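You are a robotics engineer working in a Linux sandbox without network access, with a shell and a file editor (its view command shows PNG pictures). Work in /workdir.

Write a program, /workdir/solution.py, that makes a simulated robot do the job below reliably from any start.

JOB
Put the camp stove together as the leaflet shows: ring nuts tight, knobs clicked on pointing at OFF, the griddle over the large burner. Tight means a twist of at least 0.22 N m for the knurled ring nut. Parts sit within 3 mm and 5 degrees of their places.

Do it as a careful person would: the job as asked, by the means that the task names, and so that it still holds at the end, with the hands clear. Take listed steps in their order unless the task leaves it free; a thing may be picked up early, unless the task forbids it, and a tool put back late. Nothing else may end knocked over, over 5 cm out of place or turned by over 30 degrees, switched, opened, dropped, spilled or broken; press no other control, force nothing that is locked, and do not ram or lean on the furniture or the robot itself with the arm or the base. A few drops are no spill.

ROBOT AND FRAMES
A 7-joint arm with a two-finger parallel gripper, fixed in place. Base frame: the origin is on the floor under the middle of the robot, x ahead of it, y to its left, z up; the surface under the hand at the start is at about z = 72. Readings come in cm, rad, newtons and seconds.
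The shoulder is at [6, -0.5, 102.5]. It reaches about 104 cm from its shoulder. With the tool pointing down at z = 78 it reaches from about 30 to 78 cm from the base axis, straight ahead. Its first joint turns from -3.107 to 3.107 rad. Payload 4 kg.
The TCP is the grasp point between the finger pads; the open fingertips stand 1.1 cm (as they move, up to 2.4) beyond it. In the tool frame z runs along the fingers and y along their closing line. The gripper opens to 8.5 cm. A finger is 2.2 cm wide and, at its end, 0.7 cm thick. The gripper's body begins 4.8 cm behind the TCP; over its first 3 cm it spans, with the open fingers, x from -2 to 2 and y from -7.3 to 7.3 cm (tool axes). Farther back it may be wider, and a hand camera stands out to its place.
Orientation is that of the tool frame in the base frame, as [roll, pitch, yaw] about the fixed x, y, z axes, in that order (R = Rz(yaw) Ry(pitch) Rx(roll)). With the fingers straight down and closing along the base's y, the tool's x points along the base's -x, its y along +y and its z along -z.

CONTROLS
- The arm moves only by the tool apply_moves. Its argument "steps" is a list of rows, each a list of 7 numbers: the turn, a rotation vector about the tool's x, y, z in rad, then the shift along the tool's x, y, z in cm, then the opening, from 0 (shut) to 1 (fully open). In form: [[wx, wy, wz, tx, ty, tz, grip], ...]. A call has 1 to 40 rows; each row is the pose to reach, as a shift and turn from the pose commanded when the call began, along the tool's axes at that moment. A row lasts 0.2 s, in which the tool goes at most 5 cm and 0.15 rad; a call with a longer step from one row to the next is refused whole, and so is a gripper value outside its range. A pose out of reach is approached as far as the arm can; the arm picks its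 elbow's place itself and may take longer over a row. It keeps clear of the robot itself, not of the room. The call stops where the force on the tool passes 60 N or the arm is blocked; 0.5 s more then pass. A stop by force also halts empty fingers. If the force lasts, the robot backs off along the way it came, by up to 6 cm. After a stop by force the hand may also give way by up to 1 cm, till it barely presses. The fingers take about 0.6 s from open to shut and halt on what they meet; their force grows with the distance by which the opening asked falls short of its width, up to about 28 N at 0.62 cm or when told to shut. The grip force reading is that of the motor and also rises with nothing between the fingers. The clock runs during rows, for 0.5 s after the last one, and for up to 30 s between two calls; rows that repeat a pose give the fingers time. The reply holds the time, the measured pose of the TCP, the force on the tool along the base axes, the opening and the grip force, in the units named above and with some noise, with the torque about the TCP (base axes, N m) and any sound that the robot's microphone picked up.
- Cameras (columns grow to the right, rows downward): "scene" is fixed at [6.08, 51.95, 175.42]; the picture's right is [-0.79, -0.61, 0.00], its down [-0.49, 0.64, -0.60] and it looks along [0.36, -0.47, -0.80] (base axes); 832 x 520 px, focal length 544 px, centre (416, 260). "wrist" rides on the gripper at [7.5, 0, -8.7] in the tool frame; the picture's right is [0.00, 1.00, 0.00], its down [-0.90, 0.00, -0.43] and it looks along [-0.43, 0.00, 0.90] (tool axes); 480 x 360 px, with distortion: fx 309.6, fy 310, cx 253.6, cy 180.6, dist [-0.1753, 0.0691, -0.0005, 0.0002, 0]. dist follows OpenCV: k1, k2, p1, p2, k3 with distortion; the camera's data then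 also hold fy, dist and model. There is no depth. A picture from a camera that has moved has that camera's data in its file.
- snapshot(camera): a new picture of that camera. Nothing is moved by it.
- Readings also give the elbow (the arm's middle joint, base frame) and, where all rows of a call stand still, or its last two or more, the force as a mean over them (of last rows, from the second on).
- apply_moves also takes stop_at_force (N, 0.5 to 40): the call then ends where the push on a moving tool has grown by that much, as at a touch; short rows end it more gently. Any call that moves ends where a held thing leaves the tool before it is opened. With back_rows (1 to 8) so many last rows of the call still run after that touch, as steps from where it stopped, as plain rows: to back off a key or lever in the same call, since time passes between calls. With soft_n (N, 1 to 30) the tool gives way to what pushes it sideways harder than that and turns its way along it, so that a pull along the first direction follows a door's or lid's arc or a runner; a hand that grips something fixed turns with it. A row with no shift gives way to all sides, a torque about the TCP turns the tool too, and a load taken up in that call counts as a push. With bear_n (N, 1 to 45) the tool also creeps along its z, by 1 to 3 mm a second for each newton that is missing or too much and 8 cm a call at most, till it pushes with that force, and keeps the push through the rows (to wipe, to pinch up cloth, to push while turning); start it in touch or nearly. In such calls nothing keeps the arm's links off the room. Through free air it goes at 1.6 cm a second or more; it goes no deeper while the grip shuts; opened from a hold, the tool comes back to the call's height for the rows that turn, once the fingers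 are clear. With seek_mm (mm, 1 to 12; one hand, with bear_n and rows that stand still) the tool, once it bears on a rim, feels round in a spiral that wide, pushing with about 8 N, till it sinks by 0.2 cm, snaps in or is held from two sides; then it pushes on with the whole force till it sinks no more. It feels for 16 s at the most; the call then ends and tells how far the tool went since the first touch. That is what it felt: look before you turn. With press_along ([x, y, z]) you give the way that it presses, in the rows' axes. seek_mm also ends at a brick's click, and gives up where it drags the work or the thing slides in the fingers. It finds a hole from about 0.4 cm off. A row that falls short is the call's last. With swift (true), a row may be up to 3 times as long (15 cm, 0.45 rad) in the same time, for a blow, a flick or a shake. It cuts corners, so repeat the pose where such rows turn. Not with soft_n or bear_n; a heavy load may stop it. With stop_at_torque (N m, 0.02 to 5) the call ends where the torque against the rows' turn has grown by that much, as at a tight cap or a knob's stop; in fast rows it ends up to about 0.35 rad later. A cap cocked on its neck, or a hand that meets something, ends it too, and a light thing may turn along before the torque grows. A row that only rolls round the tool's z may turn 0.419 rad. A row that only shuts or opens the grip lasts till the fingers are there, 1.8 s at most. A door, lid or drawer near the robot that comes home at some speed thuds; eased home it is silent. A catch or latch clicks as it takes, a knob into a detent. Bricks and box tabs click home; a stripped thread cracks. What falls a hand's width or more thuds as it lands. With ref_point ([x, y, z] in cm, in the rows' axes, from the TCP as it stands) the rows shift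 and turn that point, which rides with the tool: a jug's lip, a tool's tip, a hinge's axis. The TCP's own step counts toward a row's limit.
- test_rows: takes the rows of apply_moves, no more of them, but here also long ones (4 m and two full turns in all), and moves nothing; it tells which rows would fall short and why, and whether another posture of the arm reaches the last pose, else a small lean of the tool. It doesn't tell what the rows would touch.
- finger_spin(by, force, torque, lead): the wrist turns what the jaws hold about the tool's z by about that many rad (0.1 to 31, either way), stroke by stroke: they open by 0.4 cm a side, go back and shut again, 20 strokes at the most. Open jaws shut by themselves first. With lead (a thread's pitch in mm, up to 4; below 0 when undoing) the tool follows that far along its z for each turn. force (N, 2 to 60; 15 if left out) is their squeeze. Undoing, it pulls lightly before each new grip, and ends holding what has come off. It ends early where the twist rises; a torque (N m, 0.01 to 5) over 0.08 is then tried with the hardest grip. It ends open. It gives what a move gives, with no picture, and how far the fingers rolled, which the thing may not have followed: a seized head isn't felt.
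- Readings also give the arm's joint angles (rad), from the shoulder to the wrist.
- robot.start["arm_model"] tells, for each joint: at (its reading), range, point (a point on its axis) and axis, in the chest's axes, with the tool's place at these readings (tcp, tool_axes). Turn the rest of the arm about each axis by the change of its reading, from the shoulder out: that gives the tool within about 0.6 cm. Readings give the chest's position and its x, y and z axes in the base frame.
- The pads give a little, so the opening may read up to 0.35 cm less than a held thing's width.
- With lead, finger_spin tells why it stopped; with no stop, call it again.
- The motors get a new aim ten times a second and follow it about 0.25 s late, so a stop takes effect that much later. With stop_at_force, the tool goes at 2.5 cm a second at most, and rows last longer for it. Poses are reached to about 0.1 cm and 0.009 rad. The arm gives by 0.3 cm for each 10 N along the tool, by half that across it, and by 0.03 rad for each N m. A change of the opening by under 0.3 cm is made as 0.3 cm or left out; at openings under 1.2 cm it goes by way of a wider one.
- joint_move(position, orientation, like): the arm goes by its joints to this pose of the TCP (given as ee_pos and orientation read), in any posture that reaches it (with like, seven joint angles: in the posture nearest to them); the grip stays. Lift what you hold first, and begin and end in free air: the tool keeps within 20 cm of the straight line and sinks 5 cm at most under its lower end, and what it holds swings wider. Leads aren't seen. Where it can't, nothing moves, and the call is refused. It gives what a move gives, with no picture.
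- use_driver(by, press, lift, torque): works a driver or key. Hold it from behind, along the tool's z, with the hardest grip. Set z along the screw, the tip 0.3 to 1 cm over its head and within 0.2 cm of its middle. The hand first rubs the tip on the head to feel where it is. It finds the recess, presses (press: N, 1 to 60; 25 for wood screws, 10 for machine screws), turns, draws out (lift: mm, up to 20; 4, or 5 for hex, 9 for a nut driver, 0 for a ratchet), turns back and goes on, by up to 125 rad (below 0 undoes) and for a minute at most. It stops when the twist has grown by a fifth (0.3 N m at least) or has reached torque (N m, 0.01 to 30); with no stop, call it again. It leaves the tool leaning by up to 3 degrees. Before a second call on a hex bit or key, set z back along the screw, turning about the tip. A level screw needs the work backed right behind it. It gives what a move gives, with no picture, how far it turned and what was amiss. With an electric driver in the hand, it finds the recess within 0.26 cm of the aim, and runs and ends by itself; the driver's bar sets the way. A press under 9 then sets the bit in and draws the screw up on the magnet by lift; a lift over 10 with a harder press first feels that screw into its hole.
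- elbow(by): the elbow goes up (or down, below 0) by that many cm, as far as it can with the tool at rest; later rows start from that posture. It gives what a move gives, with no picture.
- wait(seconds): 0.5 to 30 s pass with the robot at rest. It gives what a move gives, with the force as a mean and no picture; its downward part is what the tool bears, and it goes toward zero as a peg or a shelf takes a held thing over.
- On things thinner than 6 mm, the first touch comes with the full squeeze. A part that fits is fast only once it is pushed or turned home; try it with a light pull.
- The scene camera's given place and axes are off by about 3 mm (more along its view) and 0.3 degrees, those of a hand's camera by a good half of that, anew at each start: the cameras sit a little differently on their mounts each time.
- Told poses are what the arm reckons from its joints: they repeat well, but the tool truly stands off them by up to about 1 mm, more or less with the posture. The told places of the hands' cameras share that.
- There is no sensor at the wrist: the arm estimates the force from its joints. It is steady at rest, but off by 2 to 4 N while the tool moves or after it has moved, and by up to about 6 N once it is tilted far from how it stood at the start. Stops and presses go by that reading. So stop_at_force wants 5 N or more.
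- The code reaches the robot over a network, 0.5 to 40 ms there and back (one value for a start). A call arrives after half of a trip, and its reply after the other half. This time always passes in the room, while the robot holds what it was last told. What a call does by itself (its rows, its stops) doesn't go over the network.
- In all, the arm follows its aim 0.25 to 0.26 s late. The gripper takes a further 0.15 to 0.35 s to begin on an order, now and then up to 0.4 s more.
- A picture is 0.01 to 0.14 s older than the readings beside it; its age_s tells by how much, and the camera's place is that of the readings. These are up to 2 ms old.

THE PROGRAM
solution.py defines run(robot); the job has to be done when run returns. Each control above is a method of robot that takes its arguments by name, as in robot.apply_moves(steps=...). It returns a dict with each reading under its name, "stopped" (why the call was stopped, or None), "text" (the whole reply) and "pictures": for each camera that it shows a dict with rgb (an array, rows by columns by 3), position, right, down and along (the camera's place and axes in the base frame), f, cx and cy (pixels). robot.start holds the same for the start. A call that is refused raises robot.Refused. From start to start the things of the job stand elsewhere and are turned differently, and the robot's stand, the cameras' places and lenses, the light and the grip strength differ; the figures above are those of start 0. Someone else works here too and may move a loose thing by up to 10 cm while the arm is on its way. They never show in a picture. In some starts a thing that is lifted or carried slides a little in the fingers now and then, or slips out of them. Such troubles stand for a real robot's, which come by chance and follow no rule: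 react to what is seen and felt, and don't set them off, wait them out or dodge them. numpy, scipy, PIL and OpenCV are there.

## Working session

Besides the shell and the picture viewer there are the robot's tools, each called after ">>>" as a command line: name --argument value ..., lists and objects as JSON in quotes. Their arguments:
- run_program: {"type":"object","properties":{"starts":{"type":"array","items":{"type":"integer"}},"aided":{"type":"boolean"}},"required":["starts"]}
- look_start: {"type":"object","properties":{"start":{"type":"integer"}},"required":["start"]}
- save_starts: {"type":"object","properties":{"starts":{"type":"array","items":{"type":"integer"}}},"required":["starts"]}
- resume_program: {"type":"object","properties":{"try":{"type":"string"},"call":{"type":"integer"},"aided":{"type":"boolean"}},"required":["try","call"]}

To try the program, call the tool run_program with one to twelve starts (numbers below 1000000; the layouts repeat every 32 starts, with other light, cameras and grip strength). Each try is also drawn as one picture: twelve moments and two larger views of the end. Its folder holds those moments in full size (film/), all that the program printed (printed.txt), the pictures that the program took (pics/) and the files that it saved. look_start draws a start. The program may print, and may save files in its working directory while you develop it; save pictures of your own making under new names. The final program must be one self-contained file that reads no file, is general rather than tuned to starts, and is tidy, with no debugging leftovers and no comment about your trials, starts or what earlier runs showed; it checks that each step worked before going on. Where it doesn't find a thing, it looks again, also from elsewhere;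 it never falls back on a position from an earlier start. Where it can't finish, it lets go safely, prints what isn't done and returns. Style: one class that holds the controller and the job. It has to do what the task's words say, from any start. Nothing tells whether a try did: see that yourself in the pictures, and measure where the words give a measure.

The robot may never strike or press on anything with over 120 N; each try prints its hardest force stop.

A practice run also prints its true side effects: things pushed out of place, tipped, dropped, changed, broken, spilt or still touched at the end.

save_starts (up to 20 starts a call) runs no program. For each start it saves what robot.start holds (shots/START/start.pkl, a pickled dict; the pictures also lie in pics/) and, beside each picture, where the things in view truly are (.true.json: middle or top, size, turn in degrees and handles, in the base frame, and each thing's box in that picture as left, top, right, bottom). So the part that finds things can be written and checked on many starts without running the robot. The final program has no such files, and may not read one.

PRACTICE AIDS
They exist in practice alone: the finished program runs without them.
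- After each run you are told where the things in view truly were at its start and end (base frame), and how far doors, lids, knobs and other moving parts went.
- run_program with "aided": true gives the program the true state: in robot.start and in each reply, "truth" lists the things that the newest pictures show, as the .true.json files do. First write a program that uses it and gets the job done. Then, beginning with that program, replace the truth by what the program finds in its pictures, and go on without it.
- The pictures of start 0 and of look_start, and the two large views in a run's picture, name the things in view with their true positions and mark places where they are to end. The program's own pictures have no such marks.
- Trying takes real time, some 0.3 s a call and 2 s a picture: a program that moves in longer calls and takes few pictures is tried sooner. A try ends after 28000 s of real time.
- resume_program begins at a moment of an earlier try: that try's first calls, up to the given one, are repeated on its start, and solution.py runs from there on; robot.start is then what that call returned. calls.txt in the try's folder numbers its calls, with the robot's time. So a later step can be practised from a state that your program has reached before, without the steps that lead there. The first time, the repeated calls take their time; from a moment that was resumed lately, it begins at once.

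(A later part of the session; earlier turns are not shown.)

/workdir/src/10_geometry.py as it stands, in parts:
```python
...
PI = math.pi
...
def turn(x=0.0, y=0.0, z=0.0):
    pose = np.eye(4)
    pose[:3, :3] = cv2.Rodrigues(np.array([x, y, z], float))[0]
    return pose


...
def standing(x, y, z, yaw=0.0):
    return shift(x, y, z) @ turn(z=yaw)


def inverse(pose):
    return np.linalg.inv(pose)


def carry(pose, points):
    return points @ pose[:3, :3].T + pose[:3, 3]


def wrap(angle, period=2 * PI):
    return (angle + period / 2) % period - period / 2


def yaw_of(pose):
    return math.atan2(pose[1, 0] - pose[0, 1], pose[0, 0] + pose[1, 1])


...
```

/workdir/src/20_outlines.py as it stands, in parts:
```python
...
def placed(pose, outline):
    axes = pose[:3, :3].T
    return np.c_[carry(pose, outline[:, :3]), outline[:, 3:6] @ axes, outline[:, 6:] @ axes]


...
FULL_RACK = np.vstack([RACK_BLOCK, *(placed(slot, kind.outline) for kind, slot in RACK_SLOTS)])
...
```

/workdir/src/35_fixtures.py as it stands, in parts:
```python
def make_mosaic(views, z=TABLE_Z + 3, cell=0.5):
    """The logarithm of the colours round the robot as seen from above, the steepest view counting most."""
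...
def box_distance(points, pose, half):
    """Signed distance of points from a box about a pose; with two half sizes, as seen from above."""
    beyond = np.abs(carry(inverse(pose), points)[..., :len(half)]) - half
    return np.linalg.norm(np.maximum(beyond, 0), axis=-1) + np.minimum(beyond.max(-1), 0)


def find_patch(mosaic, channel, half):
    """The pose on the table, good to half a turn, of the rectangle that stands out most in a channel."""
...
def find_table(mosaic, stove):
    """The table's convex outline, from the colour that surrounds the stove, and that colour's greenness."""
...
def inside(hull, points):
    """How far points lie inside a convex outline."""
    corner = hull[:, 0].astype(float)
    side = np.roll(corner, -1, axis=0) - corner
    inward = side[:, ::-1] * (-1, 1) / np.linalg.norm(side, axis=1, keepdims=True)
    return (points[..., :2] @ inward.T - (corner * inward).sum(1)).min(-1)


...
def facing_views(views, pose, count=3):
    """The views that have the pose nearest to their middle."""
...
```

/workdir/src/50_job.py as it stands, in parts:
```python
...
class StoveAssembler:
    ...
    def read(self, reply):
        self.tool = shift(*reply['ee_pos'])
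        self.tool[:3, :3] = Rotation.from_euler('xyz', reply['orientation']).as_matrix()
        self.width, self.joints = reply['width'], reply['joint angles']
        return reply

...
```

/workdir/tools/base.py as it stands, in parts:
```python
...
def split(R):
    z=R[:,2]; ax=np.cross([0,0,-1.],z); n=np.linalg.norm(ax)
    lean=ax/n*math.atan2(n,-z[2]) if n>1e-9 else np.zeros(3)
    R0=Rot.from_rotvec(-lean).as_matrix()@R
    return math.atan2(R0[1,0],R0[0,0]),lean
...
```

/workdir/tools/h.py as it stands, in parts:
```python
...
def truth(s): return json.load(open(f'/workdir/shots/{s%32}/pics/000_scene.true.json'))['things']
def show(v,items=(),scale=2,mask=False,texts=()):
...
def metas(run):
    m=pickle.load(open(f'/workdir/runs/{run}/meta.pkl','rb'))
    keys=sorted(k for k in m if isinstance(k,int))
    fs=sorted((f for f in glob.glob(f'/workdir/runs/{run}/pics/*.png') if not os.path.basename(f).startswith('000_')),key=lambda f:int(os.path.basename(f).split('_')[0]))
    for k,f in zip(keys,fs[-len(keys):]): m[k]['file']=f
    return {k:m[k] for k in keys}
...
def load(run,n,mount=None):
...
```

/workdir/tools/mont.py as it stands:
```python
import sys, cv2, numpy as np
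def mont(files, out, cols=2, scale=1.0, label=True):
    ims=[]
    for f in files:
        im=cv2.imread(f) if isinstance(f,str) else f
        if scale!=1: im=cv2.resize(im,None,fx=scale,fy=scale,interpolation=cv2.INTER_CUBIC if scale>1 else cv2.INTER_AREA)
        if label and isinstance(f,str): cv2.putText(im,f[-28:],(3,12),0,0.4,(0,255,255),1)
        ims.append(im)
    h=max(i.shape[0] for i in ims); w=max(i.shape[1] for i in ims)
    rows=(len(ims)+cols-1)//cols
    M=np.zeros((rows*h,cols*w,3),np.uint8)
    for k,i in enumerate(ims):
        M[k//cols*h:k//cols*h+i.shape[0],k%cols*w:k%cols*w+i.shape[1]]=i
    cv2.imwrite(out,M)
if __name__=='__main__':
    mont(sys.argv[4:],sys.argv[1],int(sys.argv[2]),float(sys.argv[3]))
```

```bash
cd /workdir; python3 - <<'E'
import glob,re,collections
picks=collections.Counter(); slips=collections.Counter(); rows=[]
for f in sorted(glob.glob('runs/0*/log.txt')):
    step=None; tp=None; n=0
    for l in open(f):
        m=re.match(r'\[\s*(\d+)\s+([\d.]+)\] (.*)',l)
        if not m: continue
        t=float(m[2]); s=m[3]
        if s.startswith('STEP'): step=' '.join(s.split()[2:])
        if 'picked w' in s: picks[step]+=1; tp=t; n+=1
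        if 'left the tool' in s: slips[step]+=1; rows.append((f.split('/')[1],step,n,t,round(t-(tp or 0),1)))
for k in picks: print(k,picks[k],slips[k])
for r in rows: print(r)
E
```

```text
drip bowl 108 18
ring nut 100 4
large burner cup 46 0
small burner cup 47 0
large flame ring 51 5
small flame ring 49 9
large burner top 52 6
small burner top 51 3
pan support 111 30
knob 105 9
griddle 47 18
short wind shield 74 0
long wind shield 36 3
None 66 10
('011_start25', 'ring nut', 4, 358.6, 2.8)
('011_start25', 'ring nut', 4, 358.6, 2.8)
('018_start36', 'griddle', 15, 1116.6, 2.9)
('018_start36', 'griddle', 15, 1116.6, 2.9)
('018_start36', 'griddle', 15, 1116.6, 2.9)
('018_start51', 'pan support', 13, 906.1, 19.9)
('018_start51', 'pan support', 13, 906.1, 19.9)
('018_start51', 'pan support', 13, 906.1, 19.9)
('018_start57', 'pan support', 13, 897.6, 5.3)
('018_start57', 'pan support', 13, 897.6, 5.3)
('018_start57', 'pan support', 13, 897.6, 5.3)
('018_start57', 'pan support', 15, 989.5, 4.5)
('018_start57', 'pan support', 15, 989.5, 4.5)
('018_start57', 'pan support', 15, 989.5, 4.5)
('018_start57', 'knob', 17, 1746.1, 21.3)
('018_start57', 'knob', 17, 1746.1, 21.3)
('018_start57', 'knob', 17, 1746.1, 21.3)
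('020_start115', 'drip bowl', 1, 96.3, 2.4)
('020_start115', 'drip bowl', 1, 96.3, 2.4)
('020_start115', 'drip bowl', 1, 96.3, 2.4)
('020_start115', 'drip bowl', 1, 125.3, 31.4)
('020_start115', 'drip bowl', 1, 125.3, 31.4)
('020_start115', 'drip bowl', 1, 125.3, 31.4)
('022_start129', 'small burner top', 9, 730.3, 26.3)
('022_start129', 'small burner top', 9, 730.3, 26.3)
('022_start129', 'small burner top', 9, 730.3, 26.3)
('022_start130', 'griddle', 15, 867.9, 2.9)
('022_start130', 'griddle', 15, 867.9, 2.9)
('022_start130', 'griddle', 15, 867.9, 2.9)
('022_start131', 'drip bowl', 1, 117.5, 2.5)
('022_start131', 'drip bowl', 1, 117.5, 2.5)
('022_start131', 'drip bowl', 1, 117.5, 2.5)
('022_start131', 'drip bowl', 2, 161.9, 3.1)
('022_start131', 'drip bowl', 2, 161.9, 3.1)
('022_start131', 'drip bowl', 2, 161.9, 3.1)
('022_start131', 'pan support', 12, 862.1, 25.8)
('022_start131', 'pan support', 12, 862.1, 25.8)
('022_start131', 'pan support', 12, 862.1, 25.8)
('022_start131', 'griddle', 17, 1019.3, 2.5)
('022_start131', 'griddle', 17, 1019.3, 2.5)
('022_start131', 'griddle', 17, 1019.3, 2.5)
('022_start131', 'griddle', 18, 1050.0, 1.7)
('022_start131', 'griddle', 18, 1050.0, 1.7)
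('022_start131', 'griddle', 18, 1050.0, 1.7)
('023_start144', 'small flame ring', 8, 664.5, 2.9)
('023_start144', 'small flame ring', 8, 664.5, 2.9)
('023_start144', 'small flame ring', 8, 664.5, 2.9)
('023_start144', 'griddle', 15, 903.5, 30.3)
('023_start144', 'griddle', 15, 903.5, 30.3)
('023_start144', 'griddle', 15, 903.5, 30.3)
('023_start145', 'knob', 13, 811.4, 4.7)
('023_start145', 'knob', 13, 811.4, 4.7)
('023_start145', 'knob', 13, 811.4, 4.7)
('023_start145', 'knob', 14, 852.7, 6.2)
('023_start145', 'knob', 14, 852.7, 6.2)
('023_start145', 'knob', 14, 852.7, 6.2)
('024_start12', None, 10, 616.8, 2.3)
('024_start12', None, 10, 616.8, 2.3)
('024_start15', None, 6, 419.3, 12.9)
('024_start15', None, 6, 419.3, 12.9)
('024_start15', None, 8, 502.9, 5.0)
('024_start15', None, 8, 502.9, 5.0)
('024_start15', None, 9, 569.2, 52.6)
('024_start15', None, 9, 569.2, 52.6)
('024_start15', None, 9, 569.2, 52.6)
('024_start15', None, 9, 569.2, 52.6)
('025_start12', 'large flame ring', 13, 1060.0, 1.8)
('025_start12', 'large flame ring', 13, 1060.0, 1.8)
('025_start12', 'large flame ring', 13, 1060.0, 1.8)
('025_start12', 'large flame ring', 15, 1151.4, 1.5)
('025_start12', 'large flame ring', 15, 1151.4, 1.5)
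('025_start12', 'large burner top', 18, 1328.8, 5.2)
('025_start12', 'large burner top', 18, 1328.8, 5.2)
('025_start12', 'large burner top', 18, 1328.8, 5.2)
('025_start12', 'griddle', 31, 2065.9, 1.9)
('025_start12', 'griddle', 31, 2065.9, 1.9)
('025_start12', 'griddle', 31, 2065.9, 1.9)
('025_start13', 'small flame ring', 12, 1074.7, 27.9)
('025_start13', 'small flame ring', 12, 1074.7, 27.9)
('025_start13', 'small flame ring', 12, 1074.7, 27.9)
('025_start13', 'pan support', 18, 1385.3, 6.5)
('025_start13', 'pan support', 18, 1385.3, 6.5)
('025_start13', 'pan support', 18, 1385.3, 6.5)
('025_start15', 'ring nut', 6, 520.3, 1.8)
('025_start15', 'ring nut', 6, 520.3, 1.8)
('025_start15', 'pan support', 18, 1236.8, 7.1)
('025_start15', 'pan support', 18, 1236.8, 7.1)
('025_start15', 'pan support', 18, 1236.8, 7.1)
('025_start15', 'long wind shield', 27, 1759.4, 47.3)
('025_start15', 'long wind shield', 27, 1759.4, 47.3)
('025_start15', 'long wind shield', 27, 1759.4, 47.3)
('026_start11', 'drip bowl', 1, 103.9, 2.7)
('026_start11', 'drip bowl', 1, 103.9, 2.7)
('026_start11', 'drip bowl', 1, 103.9, 2.7)
('026_start14', 'drip bowl', 1, 115.1, 1.4)
('026_start14', 'drip bowl', 1, 115.1, 1.4)
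('026_start14', 'drip bowl', 1, 115.1, 1.4)
('026_start14', 'large burner top', 10, 793.1, 1.6)
('026_start14', 'large burner top', 10, 793.1, 1.6)
('026_start14', 'large burner top', 10, 793.1, 1.6)
('026_start16', 'small flame ring', 7, 681.4, 23.8)
('026_start16', 'small flame ring', 7, 681.4, 23.8)
('026_start16', 'small flame ring', 7, 681.4, 23.8)
('026_start16', 'pan support', 11, 832.4, 2.6)
('026_start16', 'pan support', 11, 832.4, 2.6)
('026_start16', 'pan support', 11, 832.4, 2.6)
('026_start16', 'pan support', 12, 891.1, 2.5)
('026_start16', 'pan support', 12, 891.1, 2.5)
('026_start16', 'pan support', 12, 891.1, 2.5)
('026_start6', 'pan support', 12, 791.0, 5.3)
('026_start6', 'pan support', 12, 791.0, 5.3)
('026_start6', 'pan support', 12, 791.0, 5.3)
('026_start7', 'pan support', 12, 776.9, 7.6)
('026_start7', 'pan support', 12, 776.9, 7.6)
('026_start7', 'pan support', 12, 776.9, 7.6)
```

```bash
cd /workdir; grep -n "STEP 15" runs/026_start1/log.txt; awk '/STEP 15/{f=1} f' runs/026_start1/log.txt | cut -c1-230 | head -60; grep survey runs/026_start1/log.txt | cut -c1-250
```

```text
183:[ 333  880.4] STEP 15 short wind shield
[ 333  880.4] STEP 15 short wind shield
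[ 337  891.3]   shield r49 az53 roll-2.33 lean[13. -3.] m0.45 s0.81 [-0.01 -0.05  0.  ] [-0.  -0.   0.3] [ 1.79 -0.85  0.  ] [0.  0.  0.3] TRUE d[ 5.11  4.36 -0.  ] tilt 2 yaw -46.0/-46
[ 337  891.3] MISHAP in pick/plan : there is no way to take the short wind shield | []
[ 337  891.3]    last None F [0.7, -0.8, -0.4] T [0.19, 0.18, 0.37] w 1.99 miss [0.06 0.03 0.04] [-0.1  0.1  0.2] q [1.339, 0.49, 0.438, 1.67, -0.014, 0.902, -2.365]
[ 339  895.9]   confirm m0.52 s0.87 [-0.03  0.09 -0.01] [0.  0.  0.1] TRUE d[5.07 4.28 0.01] tilt 2 yaw -46.0/-46
[ 339  895.9] MISHAP in pick/plan : there is no way to take the short wind shield | []
[ 339  895.9]    last None F [1.3, 0.8, -1.7] T [-0.02, 0.12, 0.48] w 1.99 miss [-0.01  0.04 -0.01] [-0.2 -0.2 -0. ] q [0.679, 0.356, -0.267, 2.014, 0.305, 0.354, -0.284]
[ 344  910.0]   shield r48 az51 roll-2.29 lean[13. -3.] m0.49 s0.75 [ 0.05  0.08 -0.  ] [ 0.1 -0.  -0.1] [ 2.05 -0.32 -0.  ] [ 0.   0.  -0.1] TRUE d[3.88 5.99 0.01] tilt 2 yaw -46.0/-46
[ 344  910.0]   plan r53 az49 roll-1.66 lean[-4. -0.] room 0.48 cpu 0.1
[ 346  912.1]   confirm m0.50 s0.82 [ 0.01  0.04 -0.  ] [ 0.   0.  -0.1] TRUE d[3.85 5.97 0.01] tilt 2 yaw -46.0/-46
[ 346  912.1]   plan r53 az49 roll-1.66 lean[-4. -0.] room 0.51 cpu 0.1
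[ 348  914.5]   confirm m0.46 s0.83 [ 0.   -0.01 -0.01] [ 0.   0.  -0.2] TRUE d[3.85 5.98 0.02] tilt 2 yaw -46.0/-47
[ 351  918.5] MISHAP in pick : the fingers did not close on the short wind shield | ['m0.50 s0.82 [ 0.01  0.07 -0.  ] [ 0.4  0.  -0.1]', 'm0.46 s0.83 [ 0.    0.   -0.01] [ 0.2 -0.  -0.2]']
[ 351  918.5]    last None F [1.1, 0.7, -2.0] T [-0.08, 0.02, 0.37] w 0.0 miss [-0.   -0.02  0.02] [ 0.   0.2 -0.1] q [0.873, 0.77, 0.052, 1.424, -0.045, 1.021, -1.621]
[ 356  934.9]   shield r48 az48 roll-2.26 lean[12. -3.] m0.31 s0.74 [-0.07  0.01  0.  ] [0.  0.  0.2] [-0.  0.  0.] [ 0.  0. -0.] TRUE d[3.85 5.98 0.02] tilt 2 yaw -46.0/-47
[ 366  958.4]   shield r54 az45 roll-2.41 lean[ 7. -1.] m0.44 s0.61 [-0.01  0.05  0.02] [-0.9  0.  -0.6] [-0.21  0.93  0.02] [ 0.   0.  -0.6] TRUE d[-2.47  2.9   0.  ] tilt 2 yaw -46.0/-46
[ 366  958.4]   plan r59 az46 roll-1.61 lean[-0.  0.] room 1.32 cpu 0.1
[ 368  960.9]   confirm m0.54 s0.73 [-0.01  0.06 -0.  ] [ 0.   0.  -0.9] TRUE d[-2.51  2.86  0.01] tilt 2 yaw -46.0/-47
[ 368  960.9]   plan r59 az46 roll-1.62 lean[-0.  0.] room 1.25 cpu 0.1
[ 370  962.9]   confirm m0.55 s0.76 [ 0.01  0.05 -0.01] [ 0.  0. -0.] TRUE d[-2.55  2.83  0.01] tilt 2 yaw -46.0/-47
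[ 374  969.1]   picked w 0.24 [0.54, 0.55] vs plan [0. 0. 0.] [0. 0. 0.] free [0. 0. 0.] [0. 0. 0.]
[ 375  975.2] LET GO short wind shield [27.67 41.94 98.2 ] after 8.2
[ 384  991.4] DATA {'kind': 'short wind shield', 'step': 15, 'place': [27.7, 41.9, 87.6], 'views': [378, 380, 382, 384], 'truth': [([23.9, 45.3, 74.7], 121, 46.0), ([54.4, 34.2, 78.0], 2, -47.0)]}
[ 384  991.4] STEP 16 short wind shield
[ 388 1002.5]   shield r57 az33 roll-2.44 lean[-0.  0.] m0.65 s1.00 [ 0.06  0.08 -0.02] [-0.1 -0.  -0.6] [-0.05  0.09 -0.02] [ 0.   0.  -0.6] TRUE d[-0.18 -0.2   0.02] tilt 2 yaw -47.0/-46
[ 388 1002.5]   plan r60 az35 roll-1.42 lean[-0. -0.] room 1.11 cpu 0.1
[ 390 1005.2]   confirm m0.55 s1.00 [-0.    0.02 -0.01] [ 0.   0.  -0.3] TRUE d[-0.19 -0.22  0.02] tilt 2 yaw -47.0/-46
[ 390 1005.2]   plan r60 az35 roll-1.42 lean[-0. -0.] room 1.08 cpu 0.1
[ 392 1007.2]   confirm m0.61 s1.00 [-0.   -0.16  0.  ] [ 0.   0.  -0.5] TRUE d[-0.08 -0.11  0.02] tilt 2 yaw -47.0/-47
[ 396 1013.3]   picked w 0.24 [0.55, 0.61] vs plan [0. 0. 0.] [0. 0. 0.] free [0. 0. 0.] [0. 0. 0.]
[ 397 1017.7] LET GO short wind shield [50.17 26.01 95.75] after 6.5
[ 406 1034.0] DATA {'kind': 'short wind shield', 'step': 16, 'place': [50.2, 26.1, 85.2], 'views': [400, 402, 404, 406], 'truth': [([23.9, 45.3, 74.7], 121, 46.0), ([71.1, 24.8, 72.1], 90, 130.0)]}
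[ 406 1034.0] STEP 17 long wind shield
[ 410 1044.9]   shield r57 az40 roll-2.32 lean[ 7. -0.] m0.57 s1.00 [ 0.03 -0.27  0.02] [-1.6  0.   0.1] [0.03 0.07 0.02] [0.  0.  0.1] TRUE d[-0.04  0.09 -0.02] tilt 2 yaw -46.0/-45
[ 410 1044.9]   plan r63 az42 roll-1.53 lean[-0.  0.] room 5.00 cpu 0.1
[ 412 1047.4]   confirm m0.68 s0.95 [-0.07 -0.01  0.01] [ 0.   0.  -0.7] TRUE d[ 0.02  0.05 -0.03] tilt 2 yaw -46.0/-46
[ 412 1047.4]   plan r63 az43 roll-1.54 lean[-0.  0.] room 5.00 cpu 0.1
[ 414 1049.4]   confirm m0.59 s0.88 [-0.02 -0.   -0.01] [ 0.   0.  -0.2] TRUE d[ 0.03  0.04 -0.02] tilt 2 yaw -46.0/-46
[ 418 1056.1]   picked w 0.24 [0.68, 0.59] vs plan [0. 0. 0.] [0. 0. 0.] free [0. 0. 0.] [0. 0. 0.]
[ 420 1059.1]   hold    w 0.24 TRUE d[0.05 0.03 0.  ] tilt 0 yaw -44.0/-44
[ 420 1059.1]   follow r52 az46 roll-1.56 lean[-0.  0.] m0.49 s0.67 [-0.03  0.03 -0.01] [0. 0. 0.]
[ 422 1060.5]   hold    w 0.24 TRUE d[ 0.04  0.03 -0.01] tilt 0 yaw -44.0/-44
[ 424 1062.7] LET GO long wind shield [42.53 37.17 89.08] after 8.7
[ 433 1080.6] DATA {'kind': 'long wind shield', 'step': 17, 'place': [42.6, 37.2, 78.5], 'views': [427, 429, 431, 433], 'truth': [([42.6, 37.4, 82.0], 2, -44.0)]}
[ 434 1082.2] END fitted 18 cpu 89
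[  43   70.5] survey cpu 31 stove [36.48 30.88 77.  ] -43.7 mount [-0.04 -0.1   0.31] [ 0.1  0.  -0.2] rack [45.06 38.63] -47 leaflet [79.29 24.58] -45
```

```bash
cd /workdir; ls runs/026_start1; cat tools/v.py; python3 - <<'E'
import json
for t in json.load(open('/workdir/shots/1/pics/000_scene.true.json'))['things']:
    if 'rack' in t['name'] or 'shield' in t['name'] or 'stove' in t['name']: print({k:v for k,v in t.items() if k!='box'})
E
grep -h " shield r" runs/02[23]*/log.txt | cut -c1-170 | head -50
```

```text
calls.txt
film
film.png
log.txt
meta.pkl
pics
printed.txt
solution.py
# v.py cols scale run:n ...   shows pictures with the model drawn in
exec(open('/workdir/tools/h.py').read())
ims=[]
for a in sys.argv[3:]:
    run,ns=a.split(':')
    for n in ns.split(','):
        n=max(k for k in metas(run) if k<=int(n)); v=load(run,int(n)); j=v.job; items=[]
        if os.environ.get('O','1')=='1':
            items=[placed(p.pose,p.kind.outline) for p in j.loose_parts()+j.shields]
            if j.held is not None: items.append(placed(v.tool@j.held.pose,j.held.kind.outline))
        ims.append(label(show(v,items,float(sys.argv[2])),f"{run[4:]} {n} {v.m['where']}"))
mont(ims,'/workdir/tmp/a.png',int(sys.argv[1]),1)
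{'name': 'camp stove body', 'centre': [36.8, 31.3, 75.9], 'size': [30.0, 21.2, 7.9], 'yaw': -44.0, 'tilt': 0, 'foot_top_z': [72.0, 79.9]}
{'name': 'short wind shield', 'centre': [44.2, 45.0, 78.0], 'size': [11.0, 0.2, 10.0], 'yaw': -46.0, 'tilt': 2, 'foot_top_z': [73.0, 83.0]}
{'name': 'short wind shield', 'centre': [54.4, 34.2, 78.0], 'size': [11.0, 0.2, 10.0], 'yaw': -46.0, 'tilt': 2, 'foot_top_z': [73.0, 83.0]}
{'name': 'long wind shield', 'centre': [52.4, 42.5, 78.0], 'size': [25.0, 0.2, 10.0], 'yaw': -46.0, 'tilt': 2, 'foot_top_z': [73.0, 83.0]}
[ 351  930.1]   shield r55 az49 roll-2.27 lean[12. -3.] m0.94 s0.74 [0.02 0.04 0.  ] [ 0.1 -0.   0.3] [-0.08  0.13  0.  ] [0.  0.  0.3] 
[ 372  961.6]   shield r47 az67 roll1.72 lean[0. 0.] m0.90 s0.78 [0.04 0.27 0.02] [ 1.6  0.  -0. ] [0.04 0.13 0.02] [ 0.  0. -0.] 
[ 376  972.2]   shield r56 az34 roll-2.23 lean[ 7. -1.] m0.87 s0.84 [-0.02 -0.01  0.  ] [ 0.2 -0.  -0. ] [-0.02  0.28  0.  ] [ 0.  0. -0.] 
[ 397 1005.1]   shield r50 az26 roll-0.71 lean[-0.  1.] m0.86 s0.78 [ 0.   -0.25  0.02] [-1.8 -0.  -0. ] [ 0.   -0.19  0.02] [ 0.  0. -0.] 
[ 401 1019.7]   shield r57 az40 roll-2.34 lean[ 6. -0.] m0.89 s0.68 [ 0.1  -0.13  0.02] [-0.6  0.   0.6] [-0.    0.23  0.02] [0.  0.  0.6] 
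[ 422 1058.8]   shield r46 az42 roll-2.34 lean[ 6. -1.] m0.82 s0.75 [ 0.05 -0.17  0.02] [-0.8 -0.   0.1] [-0.05  0.    0.02] [0.  0.  0.1] 
[ 347  936.9]   shield r58 az53 roll-2.32 lean[13. -3.] m0.90 s0.73 [0.03 0.02 0.  ] [ 0.  -0.   0.1] [-0.07  0.11  0.  ] [0.  0.  0.1] 
[ 368  968.5]   shield r50 az72 roll1.63 lean[-0.  0.] m0.76 s0.77 [-0.05  0.3   0.02] [ 1.4  0.  -0. ] [0.05 0.17 0.02] [ 0.  0. -0.] 
[ 372  978.9]   shield r58 az38 roll-2.29 lean[ 6. -1.] m0.90 s0.82 [-0.04  0.02  0.  ] [ 0.1 -0.  -0.3] [0.06 0.3  0.  ] [ 0.   0.  -0.3] 
[ 393 1012.4]   shield r50 az32 roll-0.83 lean[-0.  0.] m0.84 s0.77 [-0.02 -0.27  0.02] [-1.6  0.   0.2] [ 0.08 -0.12  0.02] [0.  0.  0.2] 
[ 397 1027.1]   shield r59 az44 roll-2.39 lean[ 7. -0.] m0.50 s0.70 [ 0.08 -0.18  0.02] [-1.1  0.   0.3] [-0.02  0.72  0.02] [0.  0.  0.3] 
[ 418 1066.0]   shield r47 az49 roll-2.23 lean[13. -3.] m0.76 s0.79 [0.05 0.05 0.01] [0.6 0.  0.1] [-0.05 -0.5   0.01] [0.  0.  0.1] 
[ 440 1110.0]   shield r54 az10 roll-2.37 lean[13. -3.] m0.81 s0.80 [-0.05  0.05 -0.01] [-0.1 -0.   0. ] [-0.05  0.06 -0.01] [0. 0. 0.] 
[ 460 1139.9]   shield r44 az30 roll1.55 lean[-0.  0.] m0.87 s0.75 [0.05 0.25 0.02] [ 1.3 -0.   0.1] [-0.05  0.13  0.02] [0.  0.  0.1] 
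[ 464 1150.4]   shield r54 az-6 roll-2.32 lean[ 6. -1.] m0.90 s0.81 [-0.05  0.03  0.01] [ 0.  -0.  -0.3] [0.05 0.12 0.01] [ 0.   0.  -0.3] 
[ 485 1183.7]   shield r43 az-16 roll-0.79 lean[-0.  1.] m0.84 s0.77 [ 0.05 -0.19  0.02] [-1.5 -0.   0.1] [ 0.05 -0.16  0.02] [0.  0.  0.1] 
[ 489 1198.3]   shield r55 az1 roll-2.43 lean[ 6. -1.] m0.53 s0.68 [ 0.01 -0.28  0.01] [-0.7 -0.   0. ] [0.01 0.28 0.01] [0. 0. 0.] 
[ 510 1239.0]   shield r40 az4 roll-2.24 lean[13. -3.] m0.82 s0.83 [-0.06 -0.33  0.04] [-2.1 -0.  -0.1] [-0.06  0.25  0.04] [ 0.   0.  -0.1] 
[ 348  901.0]   shield r67 az56 roll-2.36 lean[13. -2.] m0.66 s0.80 [ 0.04  0.03 -0.01] [-0.3  0.   0.2] [-0.26  0.06 -0.01] [0.  0.  0.2] 
[ 397  980.3]   shield r67 az56 roll-2.36 lean[13. -3.] m0.30 s0.85 [ 0.01 -0.05  0.  ] [-0.3 -0.  -0.2] [0. 0. 0.] [ 0.  0. -0.] 
[ 407 1005.8]   shield r67 az56 roll-2.35 lean[13. -3.] m0.32 s0.83 [ 0.03 -0.04  0.  ] [ 0.  -0.  -0.2] [ 0. -0.  0.] [ 0.  0. -0.] 
[ 328  963.5]   shield r63 az57 roll-2.27 lean[12. -3.] m0.82 s0.74 [0.01 0.   0.01] [0. 0. 0.] [ 0.21 -0.3   0.01] [0. 0. 0.] 
[ 349  995.0]   shield r59 az77 roll1.52 lean[-0.  0.] m0.90 s0.79 [0.01 0.01 0.01] [ 0.4 -0.  -0. ] [0.11 0.28 0.01] [ 0.  0. -0.] 
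[ 353 1005.6]   shield r63 az43 roll-2.27 lean[ 6. -0.] m0.76 s0.78 [ 0.04 -0.03 -0.  ] [-0.1 -0.   0. ] [ 0.34 -0.22 -0.  ] [0. 0. 0.] 
[ 374 1037.4]   shield r50 az49 roll2.01 lean[-0.  0.] m0.83 s0.78 [-0.02  0.25  0.02] [ 1.5  0.  -0.1] [-0.02  0.11  0.02] [ 0.   0.  -0.1] 
[ 378 1047.6]   shield r64 az48 roll-2.36 lean[ 6. -0.] m0.87 s0.68 [ 0.01 -0.2   0.02] [-1.2  0.   0.5] [0.31 0.1  0.02] [0.  0.  0.5] 
[ 399 1087.3]   shield r53 az58 roll-2.40 lean[12. -3.] m0.86 s0.84 [ 0.03 -0.13  0.02] [-0.8 -0.   0.1] [ 0.03 -0.06  0.02] [0.  0.  0.1] 
[ 333  899.6]   shield r57 az5 roll-2.40 lean[12. -3.] m0.77 s0.78 [-0.03  0.06 -0.01] [-0.2  0.   0.4] [-0.23  0.18 -0.01] [0.  0.  0.4] 
[ 354  930.7]   shield r46 az24 roll1.64 lean[-0.  0.] m0.73 s0.76 [-0.01 -0.12 -0.01] [-0.3 -0.   0.1] [ 0.19 -0.   -0.01] [0.  0.  0.1] 
[ 358  941.5]   shield r56 az-10 roll-2.36 lean[ 7. -0.] m0.87 s0.78 [-0.03  0.01  0.  ] [ 0.  -0.   0.4] [-0.03  0.31  0.  ] [0.  0.  0.4] 
[ 379  974.6]   shield r48 az-19 roll-0.75 lean[-0.  0.] m0.84 s0.77 [ 0.   -0.2   0.02] [-1.6 -0.  -0.2] [ 0.   -0.07  0.02] [ 0.   0.  -0.2] 
[ 383  988.6]   shield r57 az-4 roll-2.24 lean[13. -3.] m0.73 s0.72 [ 0.05 -0.06  0.02] [-0.6  0.   0.8] [-0.15  0.19  0.02] [0.  0.  0.8] 
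[ 404 1028.2]   shield r44 az-1 roll-2.40 lean[ 6. -0.] m0.81 s0.75 [-0.03  0.01  0.01] [-0.1 -0.   0.2] [0.07 0.02 0.01] [0.  0.  0.2] 
[ 328  900.5]   shield r63 az58 roll-2.43 lean[13. -2.] m0.80 s0.79 [-0.05  0.04  0.  ] [ 0.3 -0.   0. ] [0.05 0.12 0.  ] [0. 0. 0.] 
[ 349  933.3]   shield r56 az73 roll1.59 lean[-0.  0.] m0.76 s0.75 [0.02 0.22 0.01] [1.2 0.  0.1] [-0.08  0.12  0.01] [0.  0.  0.1] 
[ 353  944.2]   shield r62 az44 roll-2.42 lean[ 7. -0.] m0.88 s0.77 [0.04 0.05 0.  ] [ 0.   0.  -0.3] [0.14 0.15 0.  ] [ 0.   0.  -0.3] 
[ 374  977.1]   shield r54 az37 roll-0.92 lean[-0.  0.] m0.86 s0.78 [-0.01 -0.02  0.01] [-0.3 -0.   0. ] [-0.01 -0.3   0.01] [0. 0. 0.] 
[ 378  991.4]   shield r63 az50 roll-2.28 lean[12. -3.] m0.54 s0.72 [ 0.02 -0.2   0.  ] [-0.6  0.   0.1] [0.12 0.26 0.  ] [0.  0.  0.1] 
[ 399 1031.2]   shield r52 az53 roll-2.31 lean[12. -3.] m0.62 s0.84 [ 0.01 -0.31  0.04] [-1.9  0.   0.1] [0.01 0.15 0.04] [0.  0.  0.1] 
[ 357  936.1]   shield r63 az57 roll-2.38 lean[13. -3.] m0.83 s0.78 [-0.01  0.04  0.  ] [-0.   0.  -0.4] [-0.1   0.24  0.  ] [ 0.   0.  -0.4] 
[ 378  967.1]   shield r57 az73 roll1.59 lean[0. 0.] m0.89 s0.78 [-0.01  0.25  0.02] [ 1.8 -0.   0.1] [0.09 0.19 0.02] [0.  0.  0.1] 
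[ 382  977.9]   shield r62 az43 roll-2.37 lean[ 6. -1.] m0.91 s0.76 [ 0.01 -0.01  0.  ] [ 0.2 -0.  -0.5] [0.01 0.08 0.  ] [ 0.   0.  -0.5] 
[ 403 1010.2]   shield r54 az37 roll-0.92 lean[-0.  1.] m0.86 s0.77 [-0.06 -0.22  0.02] [-1.4  0.   0.1] [ 0.04 -0.1   0.02] [0.  0.  0.1] 
[ 407 1024.3]   shield r64 az49 roll-2.24 lean[13. -3.] m0.82 s0.72 [-0.25  0.04 -0.01] [ 0.  -0.  -0.5] [-0.15  0.44 -0.01] [ 0.   0.  -0.5] 
[ 428 1064.5]   shield r52 az53 roll-2.30 lean[12. -3.] m0.85 s0.84 [-0.04 -0.21  0.04] [-1.4 -0.   0. ] [ 0.06 -0.09  0.04] [0. 0. 0.] 
[ 349  894.2]   shield r61 az55 roll-2.38 lean[ 6. -0.] m0.92 s0.68 [-0.06 -0.    0.  ] [ 0.  -0.  -0.1] [-0.06  0.2   0.  ] [ 0.   0.  -0.1] 
[ 370  929.2]   shield r40 az29 roll-0.76 lean[0. 0.] m0.85 s0.75 [-0.03 -0.2   0.02] [-1.5  0.  -0.1] [-0.03 -0.18  0.02] [ 0.   0.  -0.1] 
[ 374  943.9]   shield r63 az41 roll-2.37 lean[0. 0.] m0.85 s0.77 [ 0.04 -0.03  0.  ] [-0.  -0.  -0.5] [0.04 0.28 0.  ] [ 0.   0.  -0.5] 
[ 395  976.6]   shield r41 az80 roll1.50 lean[-0.  0.] m0.78 s0.73 [-0.04 -0.06  0.  ] [ 0.1  0.  -0.1] [-0.04  0.32  0.  ] [ 0.   0.  -0.1] 
[ 399  987.4]   shield r63 az47 roll-2.24 lean[ 6. -1.] m0.54 s0.72 [-0.02 -0.25  0.02] [-1.2  0.   0.1] [0.08 0.15 0.02] [0.  0.  0.1] 
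```

```bash
cd /workdir; grep -H "furniture" runs/02*/log.txt | cut -c1-90 | awk '{print $1,$(NF-1),$NF}' | sed 's/runs.//;s/.log.txt:\[//' | column -c 160; cat > tools/t19.py <<'E'
exec(open('/workdir/tools/h.py').read())
run=sys.argv[1]
M=metas(run); ns=[n for n in M if 'sweep' in M[n]['where'] and n<45]
V=[load(run,n) for n in ns]
j=load(run,min(n for n in M if M[n]['state'] and n>45)).job
mosaic=make_mosaic(V)
table,green,col=find_table(mosaic,j.stove)
depth=inside(table,mosaic.grid); free=box_distance(mosaic.grid,j.stove,(15,10))>1.5
ch=np.clip(green-mosaic.green,-0.05,0.4)*(free&(depth>1))
guess=find_patch(mosaic,ch,(14,4)); print('guess',guess[:2,3],math.degrees(yaw_of(guess)),'found',j.rack[:2,3],math.degrees(yaw_of(j.rack)))
fv=facing_views(V,guess)
ims=[show(v,[placed(j.rack,FULL_RACK)],1.3) for v in fv]
ims.append(cv2.cvtColor(np.uint8(np.clip(ch*600+30,0,255)),cv2.COLOR_GRAY2BGR))
mont(ims,'/workdir/tmp/a.png',2,1)
E
python3 tools/t19.py 026_start1
```

```text
guess [51. 41.] 135.0 found [45.06 38.63] -46.54336690946911bash: column: command not found
```

View /workdir/tmp/a.png

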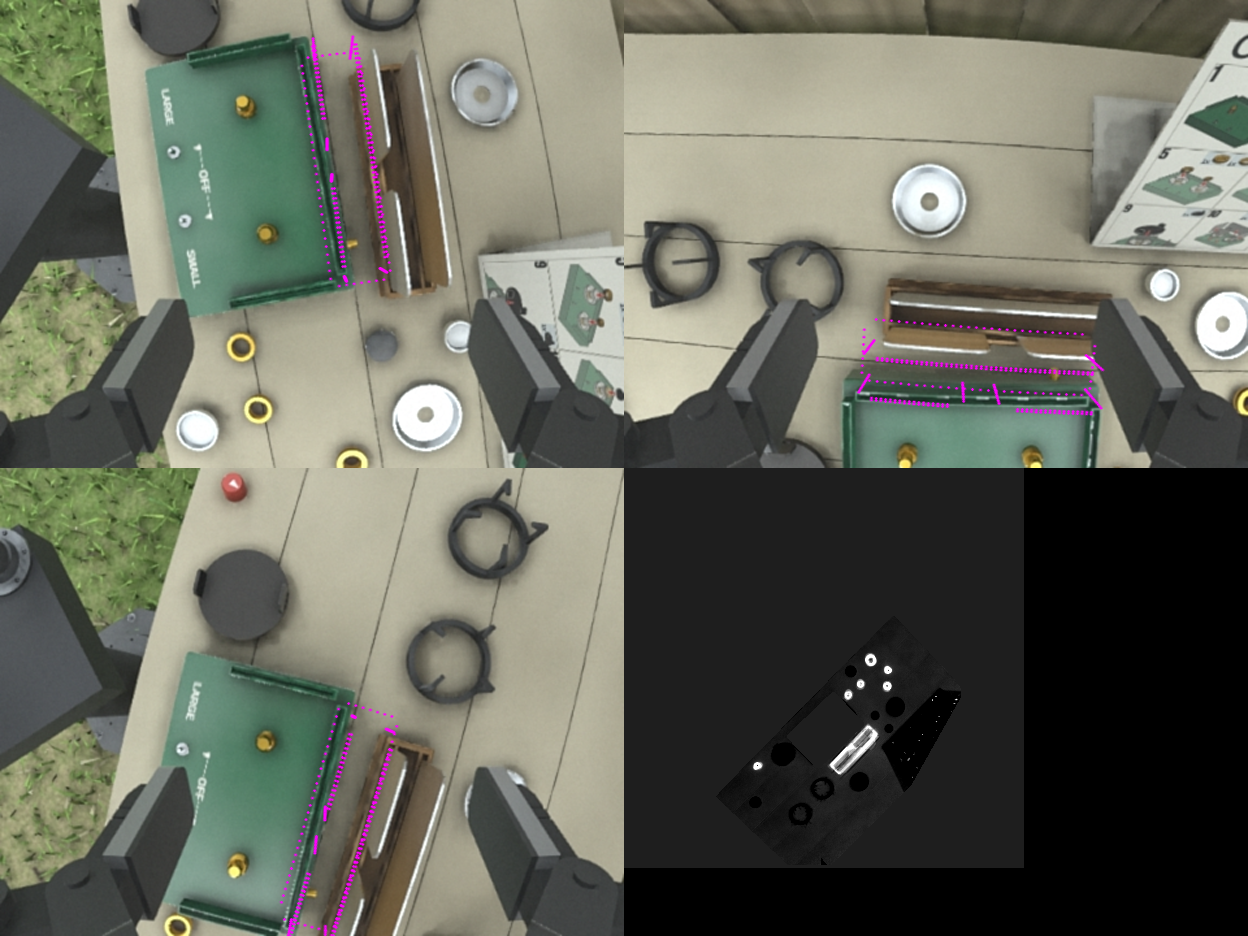

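```bash
cd /workdir; cat > tools/t20.py <<'E'
exec(open('/workdir/tools/h.py').read())
def true_rack(s):
    T=truth(s); sh=[np.array(t['centre']) for t in T if t['name']=='short wind shield']; lo=[np.array(t['centre']) for t in T if t['name']=='long wind shield']
    if len(sh)<2 or not lo: return None
    m=(sh[0]+sh[1])/2; d=sh[1]-sh[0]; yaw=math.atan2(d[1],d[0]); p=standing(*((m+lo[0])/2)[:2],72,yaw)
    return p if carry(inverse(p),lo[0])[1]>0 else p@turn(z=PI)
def surveys():
    for f in sorted(glob.glob('/workdir/runs/02[0-9]*/meta.pkl')+glob.glob('/workdir/runs/018*/meta.pkl')):
        run=f.split('/')[-2]
        if run.startswith('021'): continue
        M=metas(run); ns=[n for n in M if 'sweep' in M[n]['where'] and M[n]['where'].startswith('survey')]
        if not ns: continue
        yield run,int(run.split('start')[1]),ns
if __name__=='__main__':
  out={}
  for run,s,ns in surveys():
    M=metas(run); V=[load(run,n) for n in ns]
    j=load(run,min(n for n in M if M[n]['state'] and n>45)).job
    mosaic=make_mosaic(V); table,green,col=find_table(mosaic,j.stove)
    depth=inside(table,mosaic.grid); free=box_distance(mosaic.grid,j.stove,(15,10))>1.5
    guess=find_patch(mosaic,np.clip(green-mosaic.green,-0.05,0.4)*(free&(depth>1)),(14,4)); T=true_rack(s)
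    out[run]=(guess,T,[v.n for v in facing_views(V,guess,4)],j.stove,j.mount)
    if T is None: print(run,'no truth'); continue
    g=inverse(T)@guess; r=inverse(T)@j.rack
    print(run,'guess',g[:2,3],round(math.degrees(wrap(yaw_of(g),PI))),'fit',r[:2,3],round(math.degrees(yaw_of(r)),1))
  pickle.dump(out,open('/workdir/tmp/racks.pkl','wb'))
E
python3 tools/t20.py
```

```text
018_start32 guess [ 0.16 -0.4 ] 1 fit [-0.29 -0.11] -0.2
018_start36 guess [-0.3  -0.16] 0 fit [-0.25  0.07] -0.7
018_start40 guess [-0.15 -0.27] 1 fit [0.17 0.12] 0.4
018_start41 guess [ 0.02 -0.58] 0 fit [0.15 0.21] 0.0
018_start51 guess [ 0.1  -0.27] 0 fit [0.13 0.07] 0.0
018_start57 guess [-0.1 -0.8] -1 fit [-0.82  0.24] 0.2
020_start100 guess [-0.3  -0.86] 0 fit [-0.14  0.08] -0.0
020_start104 guess [-0.15 -0.27] 1 fit [-0.02  0.11] -0.0
020_start115 guess [ 0.1  -0.27] 0 fit [0.03 0.12] -0.2
020_start123 guess [ 0.1  -0.12] 0 fit [0.18 0.13] 0.6
022_start129 guess [0.14 0.07] 2 fit [0.1  0.05] 0.1
022_start130 guess [-0.16 -0.16] 1 fit [-0.06  0.14] -0.1
022_start131 guess [-0.05 -0.1 ] 1 fit [0.05 0.08] -0.1
022_start132 guess [ 0.05 -0.51] 0 fit [ 0.42 -0.01] -0.3
022_start133 guess [ 0.01 -0.09] 2 fit [-0.42  0.59] 0.4
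022_start134 guess [ 0.21 -0.27] 0 fit [ 0.13 -0.  ] -0.4
022_start135 guess [ 0.11 -0.28] 0 fit [-0.21  0.19] -0.1
022_start136 guess [-0.15 -0.27] 1 fit [0.   0.07] 0.1
023_start137 guess [ 0.02 -0.58] 0 fit [-0.06 -0.03] 0.7
023_start138 guess [-0.34 -0.49] -4 fit [-0.03 -0.13] -0.1
023_start139 guess [-0.3  -0.13] 0 fit [0.12 0.18] -0.3
023_start140 guess [-0.05 -0.44] 3 fit [-0.51 -0.04] 0.2
023_start141 guess [ 0.08 -0.31] 0 fit [-0.08  0.07] -0.1
023_start142 guess [ 0.38 -0.52] -2 fit [ 0.28 -0.17] -0.7
023_start143 guess [-0.5  -0.09] -1 fit [-0.1  0.1] 0.3
023_start144 guess [ 0.47 -0.15] 2 fit [-0.09 -0.02] -0.2
023_start145 guess [-0.03 -0.48] -2 fit [-0.   -0.06] 0.4
023_start146 guess [ 0.03 -0.37] 2 fit [ 0.26 -0.1 ] 0.6
024_start12 guess [-0.05 -0.44] 3 fit [-0.23  0.2 ] -0.1
024_start13 guess [ 0.08 -0.31] 0 fit [-0.05 -0.03] 0.1
024_start15 guess [-0.5  -0.09] -1 fit [-0.14  0.19] -0.3
024_start2 guess [-0.16 -0.16] 1 fit [-0.36 -0.08] 0.0
024_start4 guess [0.05 0.19] 0 fit [-0.25  0.17] 0.0
025_start12 guess [-0.05 -0.44] 3 fit [-0.2  0.2] -0.1
025_start13 guess [ 0.08 -0.31] 0 fit [0.02 0.03] 0.2
025_start15 guess [-0.5  -0.09] -1 fit [-0.08  0.02] -0.1
025_start2 guess [-0.16 -0.16] 1 fit [-0.36 -0.08] 0.1
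026_start1 guess [0.14 0.07] 2 fit [-2.22 -5.87] 0.1
026_start10 guess [ 0.08 -0.22] 3 fit [-0.06  0.2 ] 0.0
026_start11 guess [-0.3  -0.13] 0 fit [-0.06  0.26] 0.2
026_start14 guess [ 0.4  -0.02] -2 fit [0.21 0.18] -0.1
026_start16 guess [0.07 0.14] 2 fit [-0.11  0.04] 0.1
026_start3 guess [ 0.45 -0.09] 1 fit [0.14 0.08] -0.1
026_start5 guess [ 0.01 -0.09] 2 fit [0.33 0.28] -0.1
026_start6 guess [ 0.21 -0.27] 0 fit [0.18 0.12] -0.2
026_start7 guess [ 0.11 -0.28] 0 fit [-0.22  0.29] -0.3
026_start9 guess [ 0.02 -0.58] 0 fit [ 0.32 -0.07] -0.5
```

```bash
cd /workdir; grep -H " shield r" runs/02[2356]*/log.txt | awk '{for(i=1;i<=NF;i++) if($i ~ /^m0\./){ if (substr($i,2)+0<0.62) print $1,$2,$i,$(i+1); break}}' | sed 's/runs.//;s/.log.txt:\[//'; python3 tools/v.py 2 1.7 022_start130:395,397 022_start131:487,489
```

```text
022_start130 397 m0.50 s0.70
022_start131 489 m0.53 s0.68
022_start132 397 m0.30 s0.85
022_start132 407 m0.32 s0.83
022_start136 378 m0.54 s0.72
023_start138 399 m0.54 s0.72
023_start140 412 m0.54 s0.86
023_start141 389 m0.50 s0.74
023_start142 421 m0.60 s0.89
023_start144 434 m0.58 s0.78
023_start146 364 m0.60 s0.78
023_start146 389 m0.52 s0.67
023_start146 410 m0.60 s0.74
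025_start12 902 m0.57 s0.88
025_start13 876 m0.49 s0.72
025_start15 722 m0.49 s0.78
026_start1 337 m0.45 s0.81
026_start1 344 m0.49 s0.75
026_start1 356 m0.31 s0.74
026_start1 366 m0.44 s0.61
026_start1 410 m0.57 s1.00
026_start10 392 m0.53 s1.00
026_start11 414 m0.50 s1.00
026_start14 454 m0.51 s1.00
026_start16 463 m0.53 s1.00
026_start5 364 m0.61 s1.00
026_start6 431 m0.56 s1.00
026_start7 442 m0.50 s1.00
026_start9 383 m0.52 s1.00
```

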